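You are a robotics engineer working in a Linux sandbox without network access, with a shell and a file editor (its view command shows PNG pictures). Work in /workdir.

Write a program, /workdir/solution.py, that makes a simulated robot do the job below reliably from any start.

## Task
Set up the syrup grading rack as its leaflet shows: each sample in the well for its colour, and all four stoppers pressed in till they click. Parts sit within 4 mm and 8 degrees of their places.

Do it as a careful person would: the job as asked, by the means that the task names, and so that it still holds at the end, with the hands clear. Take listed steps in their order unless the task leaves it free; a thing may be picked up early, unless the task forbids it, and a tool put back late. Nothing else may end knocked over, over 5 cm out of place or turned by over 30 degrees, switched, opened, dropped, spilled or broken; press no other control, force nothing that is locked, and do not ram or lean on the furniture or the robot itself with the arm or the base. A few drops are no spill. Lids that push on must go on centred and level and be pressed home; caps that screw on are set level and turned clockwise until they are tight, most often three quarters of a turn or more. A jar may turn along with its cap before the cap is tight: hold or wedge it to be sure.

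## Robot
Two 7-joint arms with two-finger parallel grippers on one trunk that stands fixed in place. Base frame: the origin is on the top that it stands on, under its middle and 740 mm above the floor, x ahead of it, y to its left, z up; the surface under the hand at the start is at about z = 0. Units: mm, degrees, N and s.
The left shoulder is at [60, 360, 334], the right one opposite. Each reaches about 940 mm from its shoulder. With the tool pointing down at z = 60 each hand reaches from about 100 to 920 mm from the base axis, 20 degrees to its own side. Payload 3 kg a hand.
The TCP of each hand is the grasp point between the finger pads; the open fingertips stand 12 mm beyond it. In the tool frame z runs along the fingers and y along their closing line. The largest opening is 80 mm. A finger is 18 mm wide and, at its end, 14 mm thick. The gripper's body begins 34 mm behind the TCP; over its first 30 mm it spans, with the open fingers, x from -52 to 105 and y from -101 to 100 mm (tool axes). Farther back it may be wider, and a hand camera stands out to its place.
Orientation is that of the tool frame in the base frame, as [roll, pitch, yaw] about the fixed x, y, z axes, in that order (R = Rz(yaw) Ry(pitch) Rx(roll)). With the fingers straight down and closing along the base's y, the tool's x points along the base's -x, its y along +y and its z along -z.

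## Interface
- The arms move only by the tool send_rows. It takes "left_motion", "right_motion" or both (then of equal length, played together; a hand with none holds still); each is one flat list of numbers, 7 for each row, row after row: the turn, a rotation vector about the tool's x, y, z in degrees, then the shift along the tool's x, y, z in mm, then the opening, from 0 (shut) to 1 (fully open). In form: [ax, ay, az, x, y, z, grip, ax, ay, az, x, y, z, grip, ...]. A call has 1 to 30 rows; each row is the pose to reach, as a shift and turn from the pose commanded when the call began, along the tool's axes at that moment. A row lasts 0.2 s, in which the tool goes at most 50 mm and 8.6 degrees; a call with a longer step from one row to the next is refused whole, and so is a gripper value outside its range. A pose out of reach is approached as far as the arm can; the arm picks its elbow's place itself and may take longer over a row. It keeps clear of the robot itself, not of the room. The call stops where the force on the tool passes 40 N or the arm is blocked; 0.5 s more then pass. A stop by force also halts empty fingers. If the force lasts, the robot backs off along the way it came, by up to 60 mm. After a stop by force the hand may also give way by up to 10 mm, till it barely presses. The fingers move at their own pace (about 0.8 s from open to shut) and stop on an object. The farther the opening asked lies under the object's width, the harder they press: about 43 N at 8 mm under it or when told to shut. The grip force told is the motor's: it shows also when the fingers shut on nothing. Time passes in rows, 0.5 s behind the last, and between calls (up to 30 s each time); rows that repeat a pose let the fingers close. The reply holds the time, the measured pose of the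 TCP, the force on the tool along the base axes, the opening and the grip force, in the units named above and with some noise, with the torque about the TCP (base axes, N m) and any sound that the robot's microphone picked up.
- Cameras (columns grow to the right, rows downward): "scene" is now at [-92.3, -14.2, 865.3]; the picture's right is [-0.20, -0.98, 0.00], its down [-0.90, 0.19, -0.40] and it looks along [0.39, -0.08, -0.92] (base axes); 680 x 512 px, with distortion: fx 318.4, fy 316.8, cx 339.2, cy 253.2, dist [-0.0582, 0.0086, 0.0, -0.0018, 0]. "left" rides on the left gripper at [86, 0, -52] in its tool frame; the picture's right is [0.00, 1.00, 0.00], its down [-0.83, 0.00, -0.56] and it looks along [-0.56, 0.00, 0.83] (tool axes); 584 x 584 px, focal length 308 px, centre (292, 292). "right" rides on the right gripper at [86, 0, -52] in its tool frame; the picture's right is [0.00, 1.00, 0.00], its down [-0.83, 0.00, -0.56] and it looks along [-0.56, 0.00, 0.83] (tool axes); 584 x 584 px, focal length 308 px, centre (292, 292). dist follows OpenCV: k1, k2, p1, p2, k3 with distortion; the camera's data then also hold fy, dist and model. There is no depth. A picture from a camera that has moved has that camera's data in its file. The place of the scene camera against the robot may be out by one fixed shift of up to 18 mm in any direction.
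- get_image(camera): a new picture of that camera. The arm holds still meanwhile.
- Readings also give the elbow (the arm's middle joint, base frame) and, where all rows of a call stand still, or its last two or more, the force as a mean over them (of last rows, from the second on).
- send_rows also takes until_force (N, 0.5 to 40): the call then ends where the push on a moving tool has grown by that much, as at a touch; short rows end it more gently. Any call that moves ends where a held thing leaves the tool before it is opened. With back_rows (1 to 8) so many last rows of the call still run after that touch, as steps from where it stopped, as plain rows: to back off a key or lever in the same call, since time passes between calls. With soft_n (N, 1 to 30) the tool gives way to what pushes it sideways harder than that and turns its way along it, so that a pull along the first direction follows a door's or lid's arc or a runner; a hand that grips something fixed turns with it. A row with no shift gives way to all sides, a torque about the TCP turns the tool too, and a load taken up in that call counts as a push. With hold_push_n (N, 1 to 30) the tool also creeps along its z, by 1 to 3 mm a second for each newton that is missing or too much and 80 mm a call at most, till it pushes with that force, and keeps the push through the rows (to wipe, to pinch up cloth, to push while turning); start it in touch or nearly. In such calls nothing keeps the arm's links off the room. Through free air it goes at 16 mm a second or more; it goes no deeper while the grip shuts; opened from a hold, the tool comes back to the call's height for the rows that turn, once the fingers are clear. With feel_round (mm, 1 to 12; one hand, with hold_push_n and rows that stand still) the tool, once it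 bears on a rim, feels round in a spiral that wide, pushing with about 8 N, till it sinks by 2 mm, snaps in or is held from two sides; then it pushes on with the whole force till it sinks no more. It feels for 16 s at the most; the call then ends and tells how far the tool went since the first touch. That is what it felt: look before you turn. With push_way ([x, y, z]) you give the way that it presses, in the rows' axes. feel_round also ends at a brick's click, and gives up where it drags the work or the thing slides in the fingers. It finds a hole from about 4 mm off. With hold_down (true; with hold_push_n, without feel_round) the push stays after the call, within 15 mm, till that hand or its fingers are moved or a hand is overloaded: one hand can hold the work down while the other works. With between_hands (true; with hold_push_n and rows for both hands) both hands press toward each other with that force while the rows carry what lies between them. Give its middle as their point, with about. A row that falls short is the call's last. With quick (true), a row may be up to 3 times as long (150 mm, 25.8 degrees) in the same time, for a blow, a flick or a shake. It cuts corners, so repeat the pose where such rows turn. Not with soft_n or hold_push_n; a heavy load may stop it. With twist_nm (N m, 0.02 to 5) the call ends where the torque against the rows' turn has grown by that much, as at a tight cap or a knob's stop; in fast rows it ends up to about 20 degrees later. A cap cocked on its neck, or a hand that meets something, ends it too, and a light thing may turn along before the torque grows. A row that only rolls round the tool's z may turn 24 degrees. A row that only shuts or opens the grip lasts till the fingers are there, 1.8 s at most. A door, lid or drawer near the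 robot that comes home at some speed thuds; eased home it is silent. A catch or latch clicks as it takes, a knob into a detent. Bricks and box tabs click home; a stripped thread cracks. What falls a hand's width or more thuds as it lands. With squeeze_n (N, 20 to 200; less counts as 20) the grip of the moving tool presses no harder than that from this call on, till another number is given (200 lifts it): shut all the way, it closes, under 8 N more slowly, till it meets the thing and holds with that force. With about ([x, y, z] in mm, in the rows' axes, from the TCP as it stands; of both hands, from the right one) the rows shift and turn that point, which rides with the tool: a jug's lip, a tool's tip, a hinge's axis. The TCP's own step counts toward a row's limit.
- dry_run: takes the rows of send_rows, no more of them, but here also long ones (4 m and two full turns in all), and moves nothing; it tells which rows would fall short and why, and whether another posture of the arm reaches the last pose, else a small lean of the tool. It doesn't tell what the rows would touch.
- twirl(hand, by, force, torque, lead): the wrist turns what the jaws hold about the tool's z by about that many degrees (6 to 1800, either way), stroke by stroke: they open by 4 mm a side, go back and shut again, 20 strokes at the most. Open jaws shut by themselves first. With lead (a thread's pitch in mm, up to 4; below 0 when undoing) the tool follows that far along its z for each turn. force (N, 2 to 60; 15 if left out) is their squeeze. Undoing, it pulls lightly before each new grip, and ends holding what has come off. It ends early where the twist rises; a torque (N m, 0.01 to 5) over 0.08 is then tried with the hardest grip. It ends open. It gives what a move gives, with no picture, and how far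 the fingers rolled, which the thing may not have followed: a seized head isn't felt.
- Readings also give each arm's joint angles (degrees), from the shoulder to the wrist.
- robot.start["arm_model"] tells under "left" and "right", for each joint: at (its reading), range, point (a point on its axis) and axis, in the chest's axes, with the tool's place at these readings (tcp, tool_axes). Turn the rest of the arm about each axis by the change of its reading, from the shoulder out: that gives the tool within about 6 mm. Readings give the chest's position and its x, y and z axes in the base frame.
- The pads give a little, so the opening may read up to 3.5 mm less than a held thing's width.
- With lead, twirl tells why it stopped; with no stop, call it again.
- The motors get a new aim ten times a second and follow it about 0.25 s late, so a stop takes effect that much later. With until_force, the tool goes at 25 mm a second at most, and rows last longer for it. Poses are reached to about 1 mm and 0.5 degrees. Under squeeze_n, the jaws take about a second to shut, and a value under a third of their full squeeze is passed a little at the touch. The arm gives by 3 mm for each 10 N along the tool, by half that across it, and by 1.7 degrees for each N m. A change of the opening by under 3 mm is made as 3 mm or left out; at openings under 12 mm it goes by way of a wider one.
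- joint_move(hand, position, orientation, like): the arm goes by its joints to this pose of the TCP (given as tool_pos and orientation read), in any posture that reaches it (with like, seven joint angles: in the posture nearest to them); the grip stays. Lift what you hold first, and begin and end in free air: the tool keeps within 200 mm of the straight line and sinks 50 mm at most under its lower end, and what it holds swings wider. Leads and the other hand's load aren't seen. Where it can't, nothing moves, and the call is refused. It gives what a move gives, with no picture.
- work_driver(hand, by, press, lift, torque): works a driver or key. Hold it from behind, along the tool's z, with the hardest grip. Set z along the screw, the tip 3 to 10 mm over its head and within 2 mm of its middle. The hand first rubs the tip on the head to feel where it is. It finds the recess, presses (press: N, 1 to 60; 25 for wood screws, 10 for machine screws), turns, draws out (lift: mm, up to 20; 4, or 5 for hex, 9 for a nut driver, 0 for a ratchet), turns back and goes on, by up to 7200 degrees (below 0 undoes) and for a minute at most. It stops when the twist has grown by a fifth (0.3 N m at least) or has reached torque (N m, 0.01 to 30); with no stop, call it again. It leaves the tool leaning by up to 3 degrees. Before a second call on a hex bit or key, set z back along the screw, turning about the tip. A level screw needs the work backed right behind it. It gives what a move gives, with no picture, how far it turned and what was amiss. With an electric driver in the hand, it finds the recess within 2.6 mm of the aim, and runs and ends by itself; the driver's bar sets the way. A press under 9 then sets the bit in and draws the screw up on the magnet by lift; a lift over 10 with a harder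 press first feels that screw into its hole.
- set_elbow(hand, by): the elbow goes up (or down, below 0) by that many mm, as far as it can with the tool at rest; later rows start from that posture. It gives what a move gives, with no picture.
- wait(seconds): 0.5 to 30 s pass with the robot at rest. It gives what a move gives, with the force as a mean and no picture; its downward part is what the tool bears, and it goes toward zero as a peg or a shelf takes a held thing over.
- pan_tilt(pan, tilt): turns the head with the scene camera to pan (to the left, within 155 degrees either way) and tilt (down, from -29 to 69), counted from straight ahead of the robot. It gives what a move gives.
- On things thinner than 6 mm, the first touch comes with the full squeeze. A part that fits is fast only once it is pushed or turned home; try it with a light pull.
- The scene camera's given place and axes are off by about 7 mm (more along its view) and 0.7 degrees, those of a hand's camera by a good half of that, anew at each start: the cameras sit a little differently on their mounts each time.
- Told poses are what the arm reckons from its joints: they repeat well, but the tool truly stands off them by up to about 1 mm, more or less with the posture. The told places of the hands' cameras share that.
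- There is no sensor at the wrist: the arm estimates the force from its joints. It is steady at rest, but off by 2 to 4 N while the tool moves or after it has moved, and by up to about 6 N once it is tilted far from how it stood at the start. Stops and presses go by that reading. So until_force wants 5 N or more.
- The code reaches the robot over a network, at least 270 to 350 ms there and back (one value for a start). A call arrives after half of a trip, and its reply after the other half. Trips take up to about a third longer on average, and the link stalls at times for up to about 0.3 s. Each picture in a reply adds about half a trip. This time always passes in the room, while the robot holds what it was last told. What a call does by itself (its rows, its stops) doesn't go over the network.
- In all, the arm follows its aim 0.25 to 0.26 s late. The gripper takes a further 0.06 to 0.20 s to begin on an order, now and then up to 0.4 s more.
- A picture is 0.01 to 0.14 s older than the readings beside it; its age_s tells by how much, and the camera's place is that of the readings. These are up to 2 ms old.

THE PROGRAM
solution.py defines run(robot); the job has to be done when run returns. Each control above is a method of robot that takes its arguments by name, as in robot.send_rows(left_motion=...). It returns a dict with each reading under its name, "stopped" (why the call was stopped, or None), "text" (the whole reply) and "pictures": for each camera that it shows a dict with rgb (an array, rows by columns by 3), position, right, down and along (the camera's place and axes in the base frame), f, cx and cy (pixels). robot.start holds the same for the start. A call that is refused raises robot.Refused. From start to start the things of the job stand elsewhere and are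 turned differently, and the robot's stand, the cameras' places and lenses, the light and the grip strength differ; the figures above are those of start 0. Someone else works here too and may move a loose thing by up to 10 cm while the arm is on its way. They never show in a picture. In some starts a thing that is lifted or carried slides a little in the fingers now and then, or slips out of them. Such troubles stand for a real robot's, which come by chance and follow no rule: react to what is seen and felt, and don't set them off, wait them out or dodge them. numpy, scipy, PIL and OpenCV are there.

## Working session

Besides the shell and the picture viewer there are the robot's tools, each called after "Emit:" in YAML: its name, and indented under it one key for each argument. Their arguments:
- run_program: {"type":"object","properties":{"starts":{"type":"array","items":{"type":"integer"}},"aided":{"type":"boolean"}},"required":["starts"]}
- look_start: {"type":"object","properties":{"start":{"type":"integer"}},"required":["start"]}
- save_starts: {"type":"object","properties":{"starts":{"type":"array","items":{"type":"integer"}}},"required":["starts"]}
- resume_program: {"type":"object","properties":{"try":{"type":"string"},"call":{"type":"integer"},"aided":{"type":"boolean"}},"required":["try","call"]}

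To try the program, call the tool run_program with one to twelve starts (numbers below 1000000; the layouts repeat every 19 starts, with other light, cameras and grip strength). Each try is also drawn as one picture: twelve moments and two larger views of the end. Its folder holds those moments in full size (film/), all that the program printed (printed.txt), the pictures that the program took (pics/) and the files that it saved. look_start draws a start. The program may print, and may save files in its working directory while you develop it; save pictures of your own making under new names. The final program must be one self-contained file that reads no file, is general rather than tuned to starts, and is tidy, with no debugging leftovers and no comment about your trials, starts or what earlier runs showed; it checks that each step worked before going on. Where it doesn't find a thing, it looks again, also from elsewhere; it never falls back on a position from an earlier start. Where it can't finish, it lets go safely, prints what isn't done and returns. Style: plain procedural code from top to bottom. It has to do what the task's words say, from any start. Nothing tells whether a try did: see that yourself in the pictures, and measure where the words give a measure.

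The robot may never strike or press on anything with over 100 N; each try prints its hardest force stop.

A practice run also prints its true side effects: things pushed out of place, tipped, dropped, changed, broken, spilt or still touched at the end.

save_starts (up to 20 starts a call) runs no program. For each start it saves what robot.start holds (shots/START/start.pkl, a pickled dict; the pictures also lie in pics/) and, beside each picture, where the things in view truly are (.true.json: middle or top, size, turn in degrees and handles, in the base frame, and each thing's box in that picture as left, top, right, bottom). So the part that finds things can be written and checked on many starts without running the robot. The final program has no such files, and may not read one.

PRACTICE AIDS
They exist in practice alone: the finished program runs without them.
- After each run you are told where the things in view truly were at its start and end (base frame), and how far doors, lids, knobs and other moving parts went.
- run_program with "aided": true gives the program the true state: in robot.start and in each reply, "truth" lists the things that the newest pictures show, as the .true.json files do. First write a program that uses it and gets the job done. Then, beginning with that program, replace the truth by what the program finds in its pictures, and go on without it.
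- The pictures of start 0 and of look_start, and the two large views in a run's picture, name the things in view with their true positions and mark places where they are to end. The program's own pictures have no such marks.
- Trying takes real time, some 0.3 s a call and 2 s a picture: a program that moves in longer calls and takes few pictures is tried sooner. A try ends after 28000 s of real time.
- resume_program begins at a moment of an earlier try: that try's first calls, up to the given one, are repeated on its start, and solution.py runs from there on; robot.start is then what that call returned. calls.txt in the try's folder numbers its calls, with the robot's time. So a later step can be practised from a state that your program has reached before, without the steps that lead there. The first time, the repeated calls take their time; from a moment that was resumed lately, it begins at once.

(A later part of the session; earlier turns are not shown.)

View /workdir/pics/a.png

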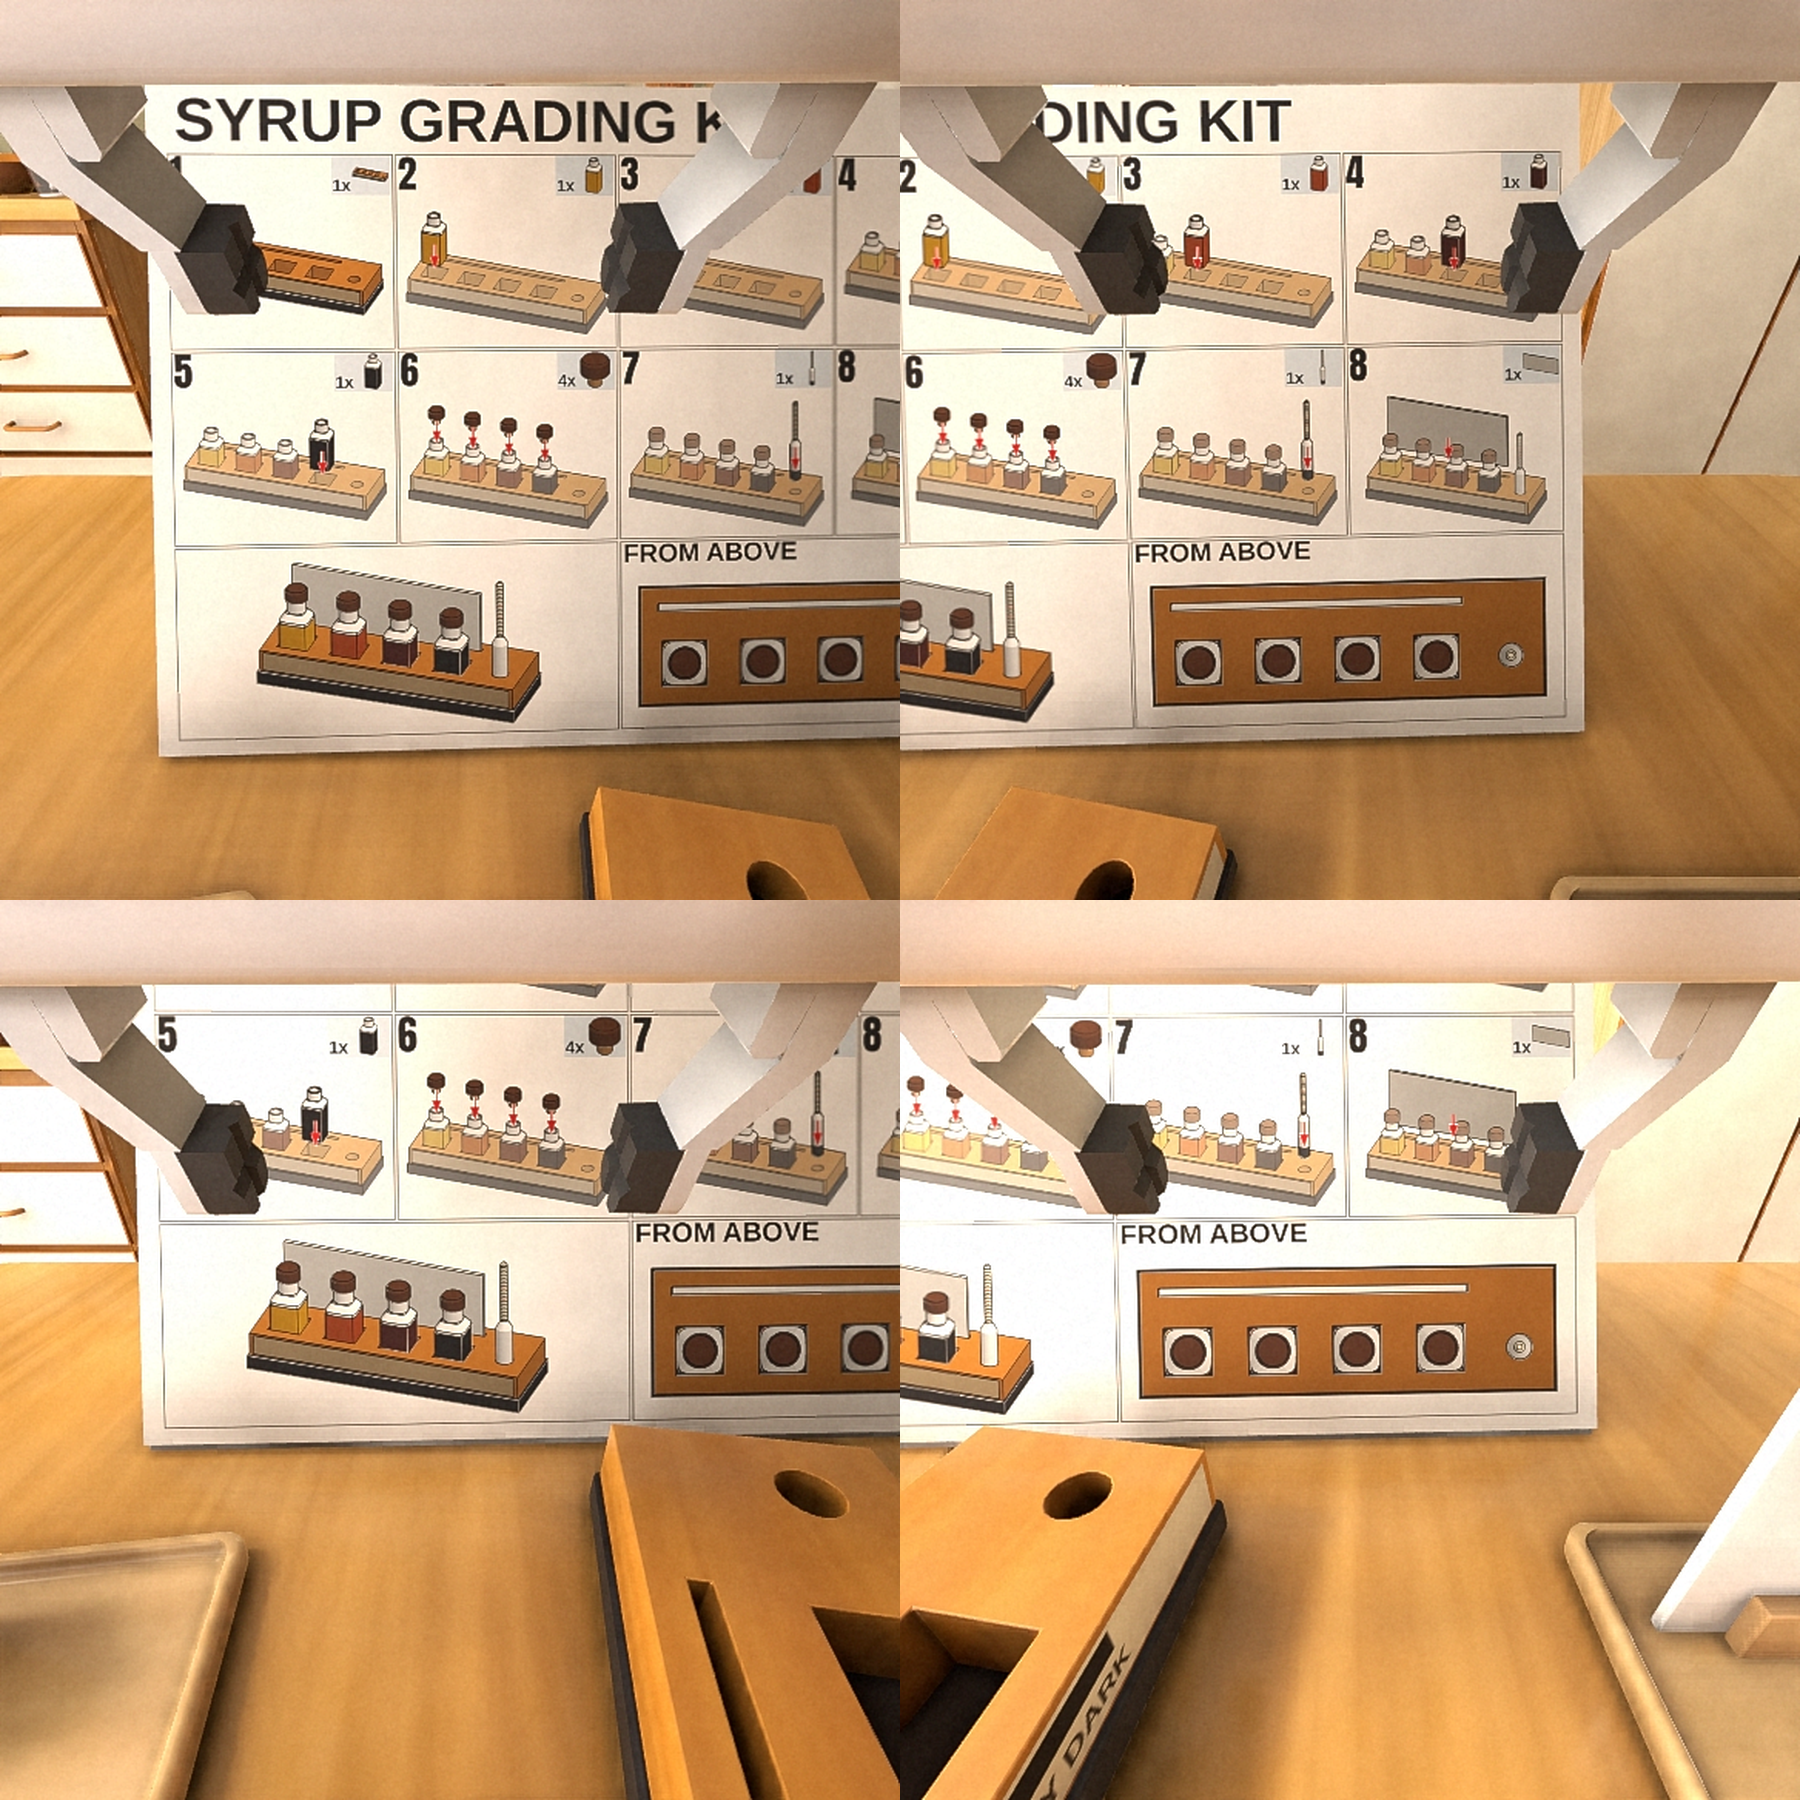

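View /workdir/pics/b.png

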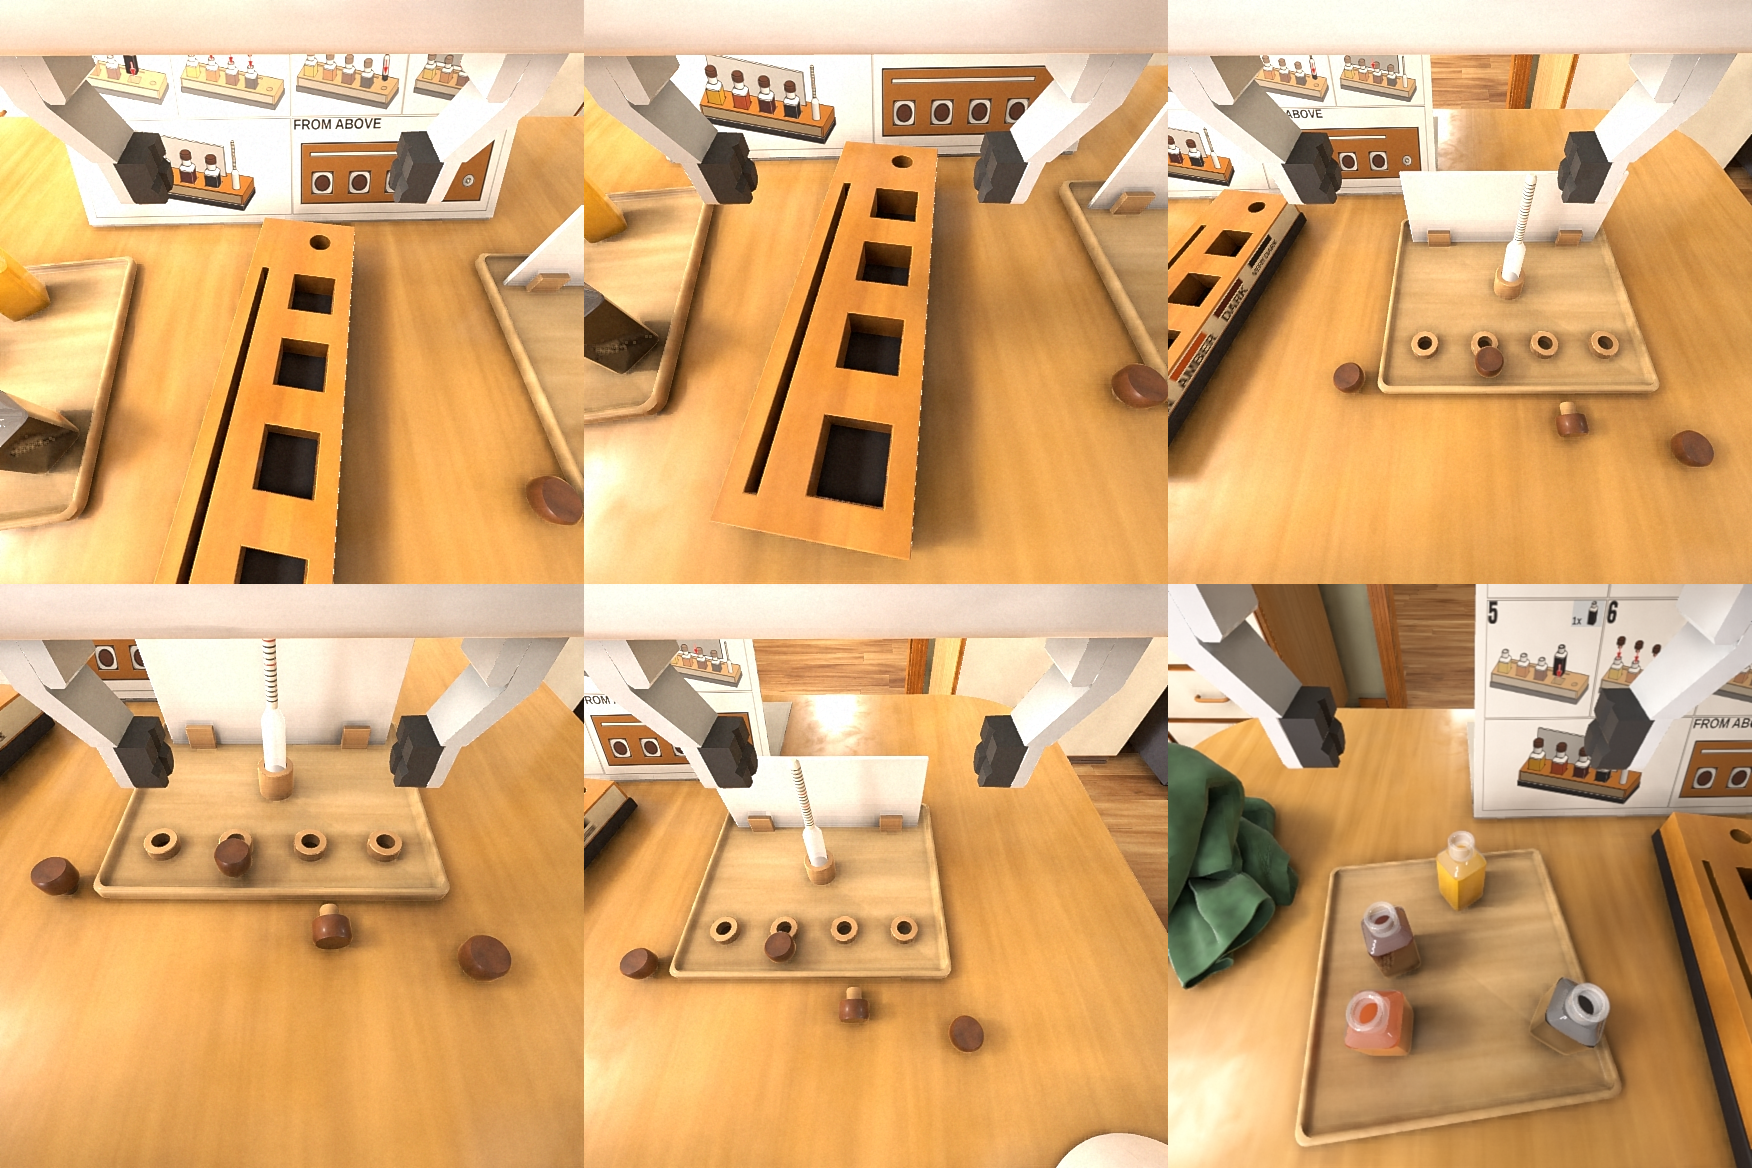

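```bash
cd /workdir; mkdir -p dev; cat > dev/base0.py <<'E'
import numpy as np, json, pickle, time
from scipy.spatial.transform import Rotation as Rot
from PIL import Image

def pose(r, hand):
    return np.array(r[hand+'_tool_pos'],float), Rot.from_euler('xyz', r[hand+'_orientation'], degrees=True).as_matrix()

def down(yaw, tilt=0):
    return (Rot.from_euler('z',yaw,degrees=True)*Rot.from_euler('y',180+tilt,degrees=True)).as_matrix()

S={}
def mk(hand,p,R,grip=1.0):
    p0,R0=pose(S['r'],hand)
    rv=Rot.from_matrix(R0.T@R).as_rotvec(degrees=True); d=R0.T@(np.array(p,float)-p0)
    n=int(max(1,np.ceil(np.linalg.norm(rv)/7),np.ceil(np.linalg.norm(d)/40)))
    rows=[]
    for i in range(1,n+1): rows+= list(rv*i/n)+list(d*i/n)+[grip]
    return {hand+'_motion':[float(x) for x in rows]}
def go(robot,hand,p,R,grip=1.0,**kw):
    S['r']=robot.send_rows(**mk(hand,p,R,grip),**kw)
    print(hand,np.round(p,1),S['r'][hand+'_tool_pos'],S['r'][hand+'_orientation'],S['r'][hand+'_joint angles'],S['r'][hand+'_ft_force'],S['r'][hand+'_grip_width'],S['r']['stopped'])
SH=[]
def snap(robot,h):
    r=robot.get_image(camera=h)
    SH.append((h,{k:v for k,v in S['r'].items() if k!='pictures'},r))
    pickle.dump(SH,open('shots.pkl','wb'))
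    return r
def tr(r,name):
    return [t for t in r['truth'] if name in t['name']]
E
cat dev/base0.py > solution.py; cat >> solution.py <<'E'
def run(robot):
    S['r']=robot.start
    print(tr(robot.start,'stopper'))
    go(robot,'left',[400,500,400],down(0,0))
    go(robot,'right',[420,-330,330],down(0,0))
    r=snap(robot,'scene'); print(tr(r,'stopper'))
    d=robot.dry_run(**mk('right',[200,-250,30],down(0,0))); print(d)
    d=robot.dry_run(**mk('right',[400,0,130],down(30,0))); print(d)
    # look at the other gripper
    go(robot,'right',[400,-330,300],down(0,0))
    go(robot,'left',[400,-100,270],down(-90,-56))
    snap(robot,'left')
    go(robot,'right',[400,-330,300],down(90,0))
    snap(robot,'left')
    go(robot,'right',[400,-330,300],down(90,0),grip=0.3)
    go(robot,'right',[400,-330,300],down(90,0),grip=0.3)
    snap(robot,'left')
    go(robot,'right',[400,-330,300],down(90,0),grip=0.)
    go(robot,'right',[400,-330,300],down(90,0),grip=0.)
    snap(robot,'right')
    go(robot,'right',[400,-600,400],down(0,0))
    go(robot,'left',[300,-100,250],down(-60,0))
    go(robot,'left',[190,-190,90],down(-60,0))
    r=snap(robot,'left'); print(tr(r,'stopper'))
    go(robot,'left',[190,-190,60],down(-120,0))
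    r=snap(robot,'left'); print(tr(r,'stopper'))
    go(robot,'left',[190,-190,200],down(-90,0))
    r=snap(robot,'left')
    go(robot,'left',[333,-200,200],down(-90,0))
    r=snap(robot,'left')
    go(robot,'left',[333,-200,190],down(-90,-30))
    r=snap(robot,'left')
    go(robot,'left',[330,0,190],down(-90,0))
    go(robot,'left',[330,0,150],down(-90,0))
    r=snap(robot,'left')
    for y in (-45,0,45,90):
        go(robot,'left',[330,0,150],down(y,0))
        r=snap(robot,'left')
    go(robot,'left',[353,200,130],down(90,0))
    r=snap(robot,'left')
    go(robot,'left',[353,236,110],down(45,0))
    r=snap(robot,'left')
    go(robot,'left',[353,236,110],down(0,0))
    r=snap(robot,'left')
    r=snap(robot,'scene'); print(tr(r,'stopper'))
E
```

```text
(no output)
```

Emit:
run_program:
  starts: [14]
  aided: true

```text
start 14: the program ran to its end; ended at 67 s after 46 calls; force stops 0; side effects: none; picture: runs/003_start14/film.png
truly, at the start (base frame, mm): grading rack middle [328.0, -8.0, 20.0], turned -152.0 degrees; golden syrup sample middle [353.0, 236.0, 43.0], turned 152.0 degrees; amber syrup sample middle [273.0, 332.0, 43.0], turned 51.0 degrees; dark syrup sample middle [374.0, 317.0, 43.0], turned 147.0 degrees; very dark syrup sample middle [286.0, 233.0, 43.0], turned -148.0 degrees; hydrometer middle [333.0, -250.0, 72.0], turned -90.0 degrees; backing plate middle [396.0, -250.0, 51.0], turned -90.0 degrees; stopper middle [315.0, -185.0, 18.0], turned -37.0 degrees; stopper middle [190.0, -190.0, 15.0], turned -98.0 degrees; stopper middle [270.0, -276.0, 18.0], turned 180.0 degrees; stopper middle [164.0, -188.0, 12.0], turned 58.0 degrees; syrup grading leaflet middle [588.0, 14.0, 133.0], turned -92.0 degrees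; stopper tray middle [330.0, -250.0, 15.0], turned -90.0 degrees; sample tray middle [328.0, 300.0, 6.0], turned -87.0 degrees; green t-shirt middle [409.0, 512.0, 32.0], its own corners (two of the hem, then the upper outer ends) [[405.0, 591.0, 1.0], [413.0, 519.0, 1.0], [311.0, 463.0, 1.0], [486.0, 567.0, 1.0]], the middle of its top edge [387.0, 428.0, 5.0], 21% lying open
truly, at the end (base frame, mm): grading rack middle [328.0, -8.0, 20.0], turned -152.0 degrees; golden syrup sample middle [353.0, 236.0, 43.0], turned 152.0 degrees; amber syrup sample middle [273.0, 332.0, 43.0], turned 51.0 degrees; dark syrup sample middle [374.0, 317.0, 43.0], turned 147.0 degrees; very dark syrup sample middle [286.0, 233.0, 43.0], turned -148.0 degrees; hydrometer middle [333.0, -250.0, 72.0], turned -90.0 degrees; backing plate middle [396.0, -250.0, 51.0], turned -90.0 degrees; stopper middle [315.0, -185.0, 18.0], turned -37.0 degrees; stopper middle [190.0, -190.0, 15.0], turned -98.0 degrees; stopper middle [270.0, -276.0, 18.0], turned 180.0 degrees; stopper middle [164.0, -188.0, 12.0], turned 58.0 degrees; sample tray middle [328.0, 300.0, 6.0], turned -87.0 degrees; green t-shirt middle [409.0, 512.0, 32.0], its own corners (two of the hem, then the upper outer ends) [[405.0, 591.0, 1.0], [413.0, 519.0, 1.0], [311.0, 463.0, 1.0], [486.0, 567.0, 1.0]], the middle of its top edge [387.0, 428.0, 5.0], 21% lying open; syrup grading leaflet middle [588.0, 14.0, 133.0], turned -92.0 degrees
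], 'size': [23.0, 23.0, 23.0], 'yaw': 180.0, 'tilt': 0, 'foot_top_z': [6.0, 29.0]}, {'name': 'stopper', 'centre': [164.0, -188.0, 12.0], 'size': [23.0, 23.0, 23.0], 'yaw': 58.0, 'tilt': 0, 'foot_top_z': [0.0, 23.0]}, {'name': 'stopper tray', 'centre': [330.0, -250.0, 15.0], 'size': [230.0, 200.0, 30.0], 'yaw': -90.0, 'tilt': 0, 'foot_top_z': [0.0, 30.0]}]
left [ 190 -190  200] [189.9, -190.3, 200.1] [179.8, 0.0, 90.5] [89.9, 13.0, -13.4, 123.0, 4.0, 44.3, -15.5] [0.4, 1.2, 0.9] 80.1 None
left [ 333 -200  200] [333.7, -200.2, 199.3] [-179.6, -0.1, 90.2] [79.7, 22.5, -17.0, 109.5, 8.8, 49.5, -31.7] [1.0, 0.5, 0.9] 80.1 None
left [ 333 -200  190] [332.8, -199.7, 190.6] [179.7, 30.1, 89.3] [62.8, 17.4, 3.5, 125.6, 49.8, 14.2, -70.9] [-0.1, -0.4, 1.4] 80.1 None
left [330   0 190] [328.6, -0.2, 189.8] [-179.7, 0.2, 90.1] [65.1, -3.3, -12.0, 146.3, -0.6, 36.9, -36.3] [0.7, -0.2, 2.0] 80.1 None
left [330   0 150] [330.3, -0.2, 150.7] [179.8, -0.4, 90.1] [64.8, 2.5, -11.5, 146.8, 0.2, 30.9, -36.8] [1.0, 0.4, 1.4] 80.1 None
left [330   0 150] [330.5, 0.2, 149.8] [179.9, 0.1, 135.1] [64.8, 2.6, -11.6, 147.1, 0.8, 30.3, 7.7] [1.2, -0.1, 1.6] 80.1 None
left [330   0 150] [330.0, 0.3, 149.6] [-180.0, -0.2, 179.8] [64.9, 2.6, -11.6, 147.0, 1.4, 30.5, 51.9] [1.0, 0.2, 0.8] 80.1 None
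left [330   0 150] [330.0, -0.2, 150.1] [-180.0, -0.1, -134.9] [65.1, 2.6, -11.8, 147.0, 1.2, 30.5, 97.4] [0.6, 0.1, 1.7] 80.1 None
left [330   0 150] [329.6, -0.2, 150.0] [179.9, -0.1, -90.0] [136.9, 19.7, -80.0, 145.2, 34.5, 36.3, 118.6] [0.6, 1.0, 0.4] 80.1 None
left [353 200 130] [352.4, 200.1, 130.2] [179.9, -0.2, -90.2] [145.2, 28.8, -103.9, 164.2, 53.6, 35.9, 81.5] [0.7, -1.0, 0.6] 80.1 None
left [353 236 110] [353.0, 235.5, 109.9] [180.0, 0.4, -135.1] [142.3, 18.9, -106.1, 167.8, 46.7, 24.8, 36.4] [0.3, 0.6, 0.9] 80.1 None
left [353 236 110] [353.7, 236.1, 109.9] [-180.0, 0.0, -179.9] [142.2, 18.6, -106.6, 167.6, 46.2, 25.0, -8.5] [0.3, 0.7, 0.6] 80.1 None
[{'name': 'stopper', 'centre': [315.0, -185.0, 18.0], 'size': [23.0, 23.0, 23.0], 'yaw': -37.0, 'tilt': 0, 'foot_top_z': [6.0, 29.0]}, {'name': 'stopper', 'centre': [190.0, -190.0, 15.0], 'size': [23.0, 23.0, 23.0], 'yaw': -98.0, 'tilt': 147, 'foot_top_z': [-2.0, 32.0]}, {'name': 'stopper', 'centre': [270.0, -276.0, 18.0], 'size': [23.0, 23.0, 23.0], 'yaw': 180.0, 'tilt': 0, 'foot_top_z': [6.0, 29.0]}, {'name': 'stopper', 'centre': [164.0, -188.0, 12.0], 'size': [23.0, 23.0, 23.0], 'yaw': 58.0, 'tilt': 0, 'foot_top_z': [0.0, 23.0]}]
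```

```bash
cd /workdir; sed -n 2,8p runs/003_start14/printed.txt | cut -c1-1200 | grep -v "^\[{"; ls runs/003_start14; cat > dev/sheet.py <<'E'
import sys,glob,numpy as np
from PIL import Image, ImageDraw
def sheet(ims,out,cols=3,size=584,labels=None):
    rows=(len(ims)+cols-1)//cols
    W=Image.new('RGB',(cols*size,rows*size))
    for i,im in enumerate(ims):
        if not isinstance(im,Image.Image): im=Image.fromarray(np.asarray(im).astype(np.uint8))
        s=size/max(im.size)
        im=im.resize((int(im.size[0]*s),int(im.size[1]*s)),Image.LANCZOS if s<1.01 else Image.BICUBIC)
        if labels: ImageDraw.Draw(im).text((4,4),str(labels[i]),fill=(0,0,255))
        W.paste(im,((i%cols)*size,(i//cols)*size))
    W.save(out)
E
python3 - <<'E'
import sys,pickle; sys.path.insert(0,'dev')
from sheet import *
SH=pickle.load(open('runs/003_start14/shots.pkl','rb'))
ims=[r['pictures'][h]['rgb'][::-1,::-1] for h,s,r in SH]
sheet([ims[i] for i in (1,2,3,4,5,6,8,9,17)],'pics/a.png')
print(len(ims))
E
```

```text
left [400 500 400] [400.8, 500.1, 400.1] [-180.0, 0.0, -180.0] [-7.6, -35.3, -12.2, 141.4, -7.3, 73.4, -15.5] [1.0, 0.6, 1.1] 80.1 None
right [ 420 -330  330] [419.6, -329.7, 329.6] [179.9, 0.2, 180.0] [5.4, -33.6, -0.6, 151.5, -0.2, 61.9, 5.0] [0.3, -0.1, -1.2] 80.1 None
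{'stopped': None, 'text': "right hand would fall short: row 6, 7, 8, 9, 10 (row 6: the arm would meet the robot's body; short by 32.0 mm and 0.0 degrees; no clear posture reaches the last pose from here; it does with the tool turned by [-15.0, 0.0, 0.0] degrees about the base axes)", 'right hand would fall short': "row 6, 7, 8, 9, 10 (row 6: the arm would meet the robot's body; short by 32.0 mm and 0.0 degrees; no clear posture reaches the last pose from here; it does with the tool turned by [-15.0, 0.0, 0.0] degrees about the base axes)", 'truth': [{'name': 'grading rack', 'centre': [328.0, -8.0, 20.0], 'size': [274.0, 84.0, 40.0], 'yaw': -152.0, 'tilt': 0, 'foot_top_z': [0.0, 40.0]}, {'name': 'golden syrup sample', 'centre': [353.0, 236.0, 43.0], 'size': [30.0, 30.0, 73.0], 'yaw': 152.0, 'tilt': 0, 'foot_top_z': [6.0, 79.0]}, {'name': 'amber syrup sample', 'centre': [273.0, 332.0, 43.0], 'size': [30.0, 30.0, 73.0], 'yaw': 51.0, 'tilt': 0, 'foot_top_z': [6.0, 79.0]}, {'name': 'dark syrup sample', 'centre': [374.0, 317.0, 43.0], 'size': [30.0, 30.0, 73.0], 'yaw': 147.0, 'tilt': 0, 'foot_top_z': [6.0, 79.0]}, {'name': 'very dark syrup sample', 'centre': [286.0, 233.0, 43.0], 'size':
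{'stopped': None, 'text': 'every row is in reach', 'every row is in reach': '', 'truth': [{'name': 'grading rack', 'centre': [328.0, -8.0, 20.0], 'size': [274.0, 84.0, 40.0], 'yaw': -152.0, 'tilt': 0, 'foot_top_z': [0.0, 40.0]}, {'name': 'golden syrup sample', 'centre': [353.0, 236.0, 43.0], 'size': [30.0, 30.0, 73.0], 'yaw': 152.0, 'tilt': 0, 'foot_top_z': [6.0, 79.0]}, {'name': 'amber syrup sample', 'centre': [273.0, 332.0, 43.0], 'size': [30.0, 30.0, 73.0], 'yaw': 51.0, 'tilt': 0, 'foot_top_z': [6.0, 79.0]}, {'name': 'dark syrup sample', 'centre': [374.0, 317.0, 43.0], 'size': [30.0, 30.0, 73.0], 'yaw': 147.0, 'tilt': 0, 'foot_top_z': [6.0, 79.0]}, {'name': 'very dark syrup sample', 'centre': [286.0, 233.0, 43.0], 'size': [30.0, 30.0, 73.0], 'yaw': -148.0, 'tilt': 0, 'foot_top_z': [6.0, 79.0]}, {'name': 'hydrometer', 'centre': [333.0, -250.0, 72.0], 'size': [16.0, 16.0, 131.0], 'yaw': -90.0, 'tilt': 0, 'foot_top_z': [6.0, 137.0]}, {'name': 'backing plate', 'centre': [396.0, -250.0, 51.0], 'size': [200.0, 4.0, 90.0], 'yaw': -90.0, 'tilt': 2, 'foot_top_z': [6.0, 96.0]}, {'name': 'stopper', 'centre': [315.0, -185.0, 18.0], 'size': [23.0, 23.0, 23.0], 'yaw': -37.0, 'tilt': 0, 'foot_
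right [ 400 -330  300] [400.2, -331.1, 300.0] [180.0, 0.1, 180.0] [5.4, -35.5, -0.5, 157.3, -0.3, 58.1, 5.2] [1.6, -0.4, 0.4] 80.1 None
left [ 400 -100  270] [399.7, -99.5, 269.9] [179.7, 56.1, 90.1] [90.8, 1.5, -41.1, 135.3, 98.7, 33.2, -124.7] [0.2, -0.2, -1.0] 80.1 None
calls.txt
film
film.png
pics
printed.txt
shots.pkl
solution.py
19
```

View /workdir/pics/a.png

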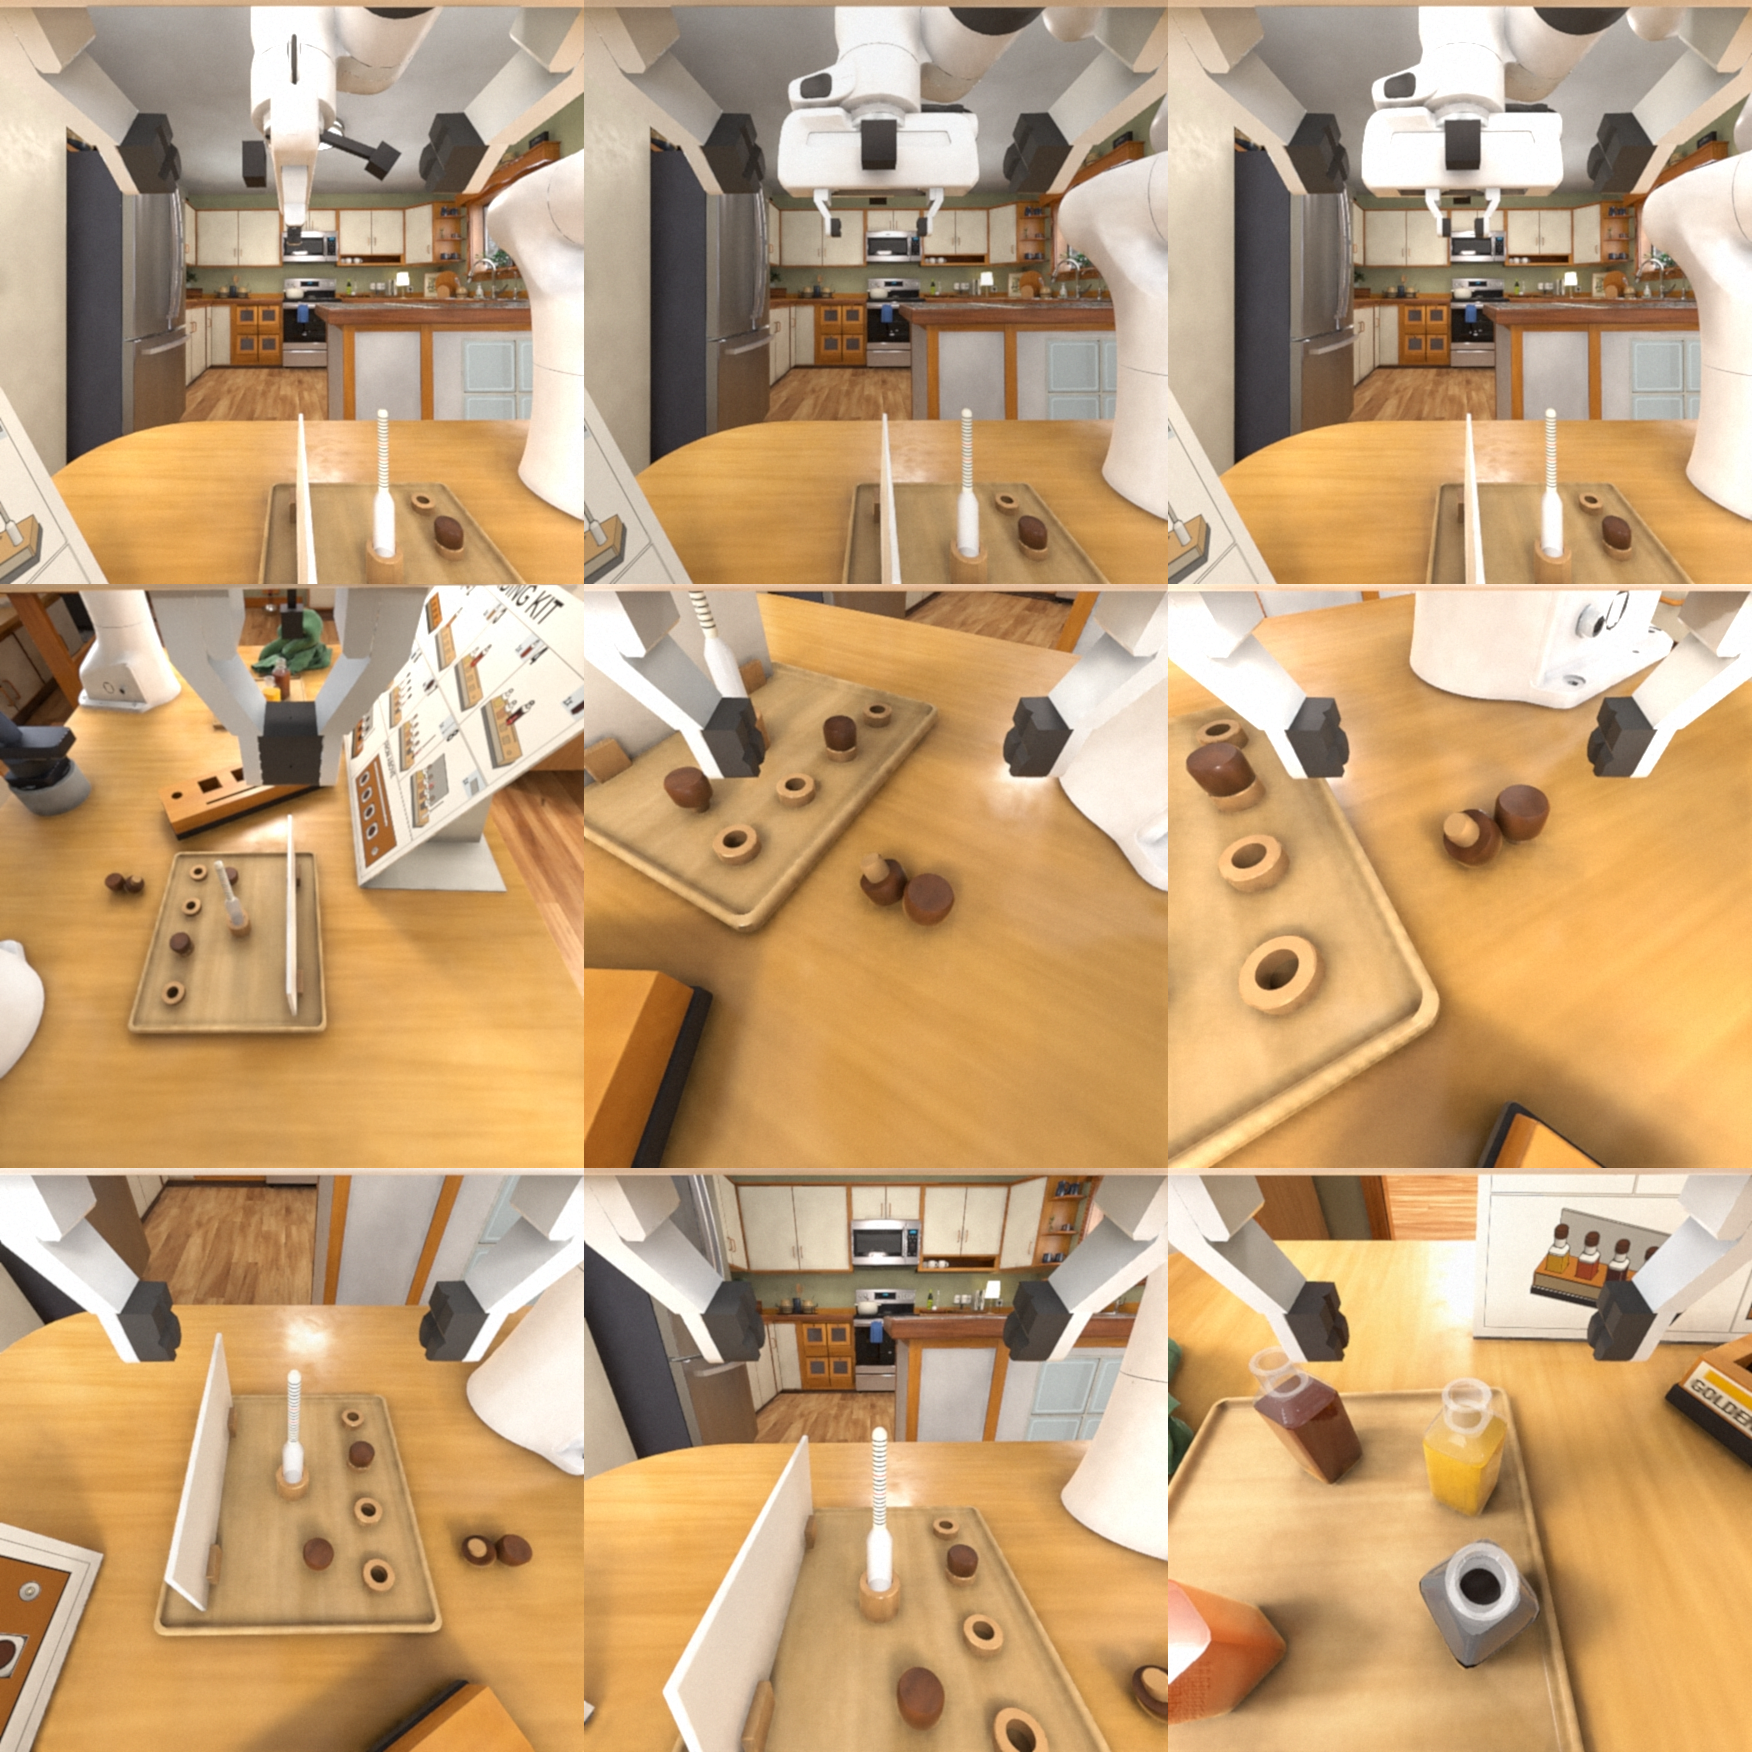

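```bash
cd /workdir; cat > dev/m1.py <<'E'
import sys,pickle,cv2; sys.path.insert(0,'dev')
from sheet import *
SH=pickle.load(open('runs/003_start14/shots.pkl','rb'))
def proj(p,X):
    d=X-p['position']; z=d@p['along']
    return np.stack([p['f']*(d@p['right'])/z+p['cx'],p['f']*(d@p['down'])/z+p['cy']],-1)
out=[]
for i in (10,12,14):
    p=SH[i][2]['pictures']['left']
    a=np.radians(-152); u,v=np.meshgrid(np.arange(-150,150,.25),np.arange(55,-55,-.25))
    X=np.stack([328+u*np.cos(a)-v*np.sin(a),-8+u*np.sin(a)+v*np.cos(a),40+0*u],-1)
    uv=proj(p,X).astype(np.float32)
    im=cv2.remap(p['rgb'],uv[...,0],uv[...,1],cv2.INTER_CUBIC)
    for x in range(-150,150,10): cv2.line(im,(600+4*x,0),(600+4*x,20 if x%50 else 440),(0,0,255),1)
    for y in range(-50,60,10): cv2.line(im,(0,220-4*y),(20 if y else 1200,220-4*y),(0,0,255),1)
    out.append(im)
Image.fromarray(np.vstack(out)).save('pics/a.png')
ims=[r['pictures'][h]['rgb'][::-1,::-1] for h,s,r in SH]
S2=pickle.load(open('runs/003_start14/shots.pkl','rb'))
a=np.array(Image.open('runs/002_start13/pics/024_right.png'))[::-1,::-1]
sheet([ims[1][0:280,170:450],ims[2][60:300,170:410],ims[3][100:260,215:375],ims[6][180:300,270:390],a[290:390,280:380],ims[17][180:340,220:380],ims[17][360:520,230:390],ims[9][230:470,175:415],ims[8][90:210,85:205]],'pics/b.png',size=520)
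E
python3 dev/m1.py
```

```text
(no output)
```

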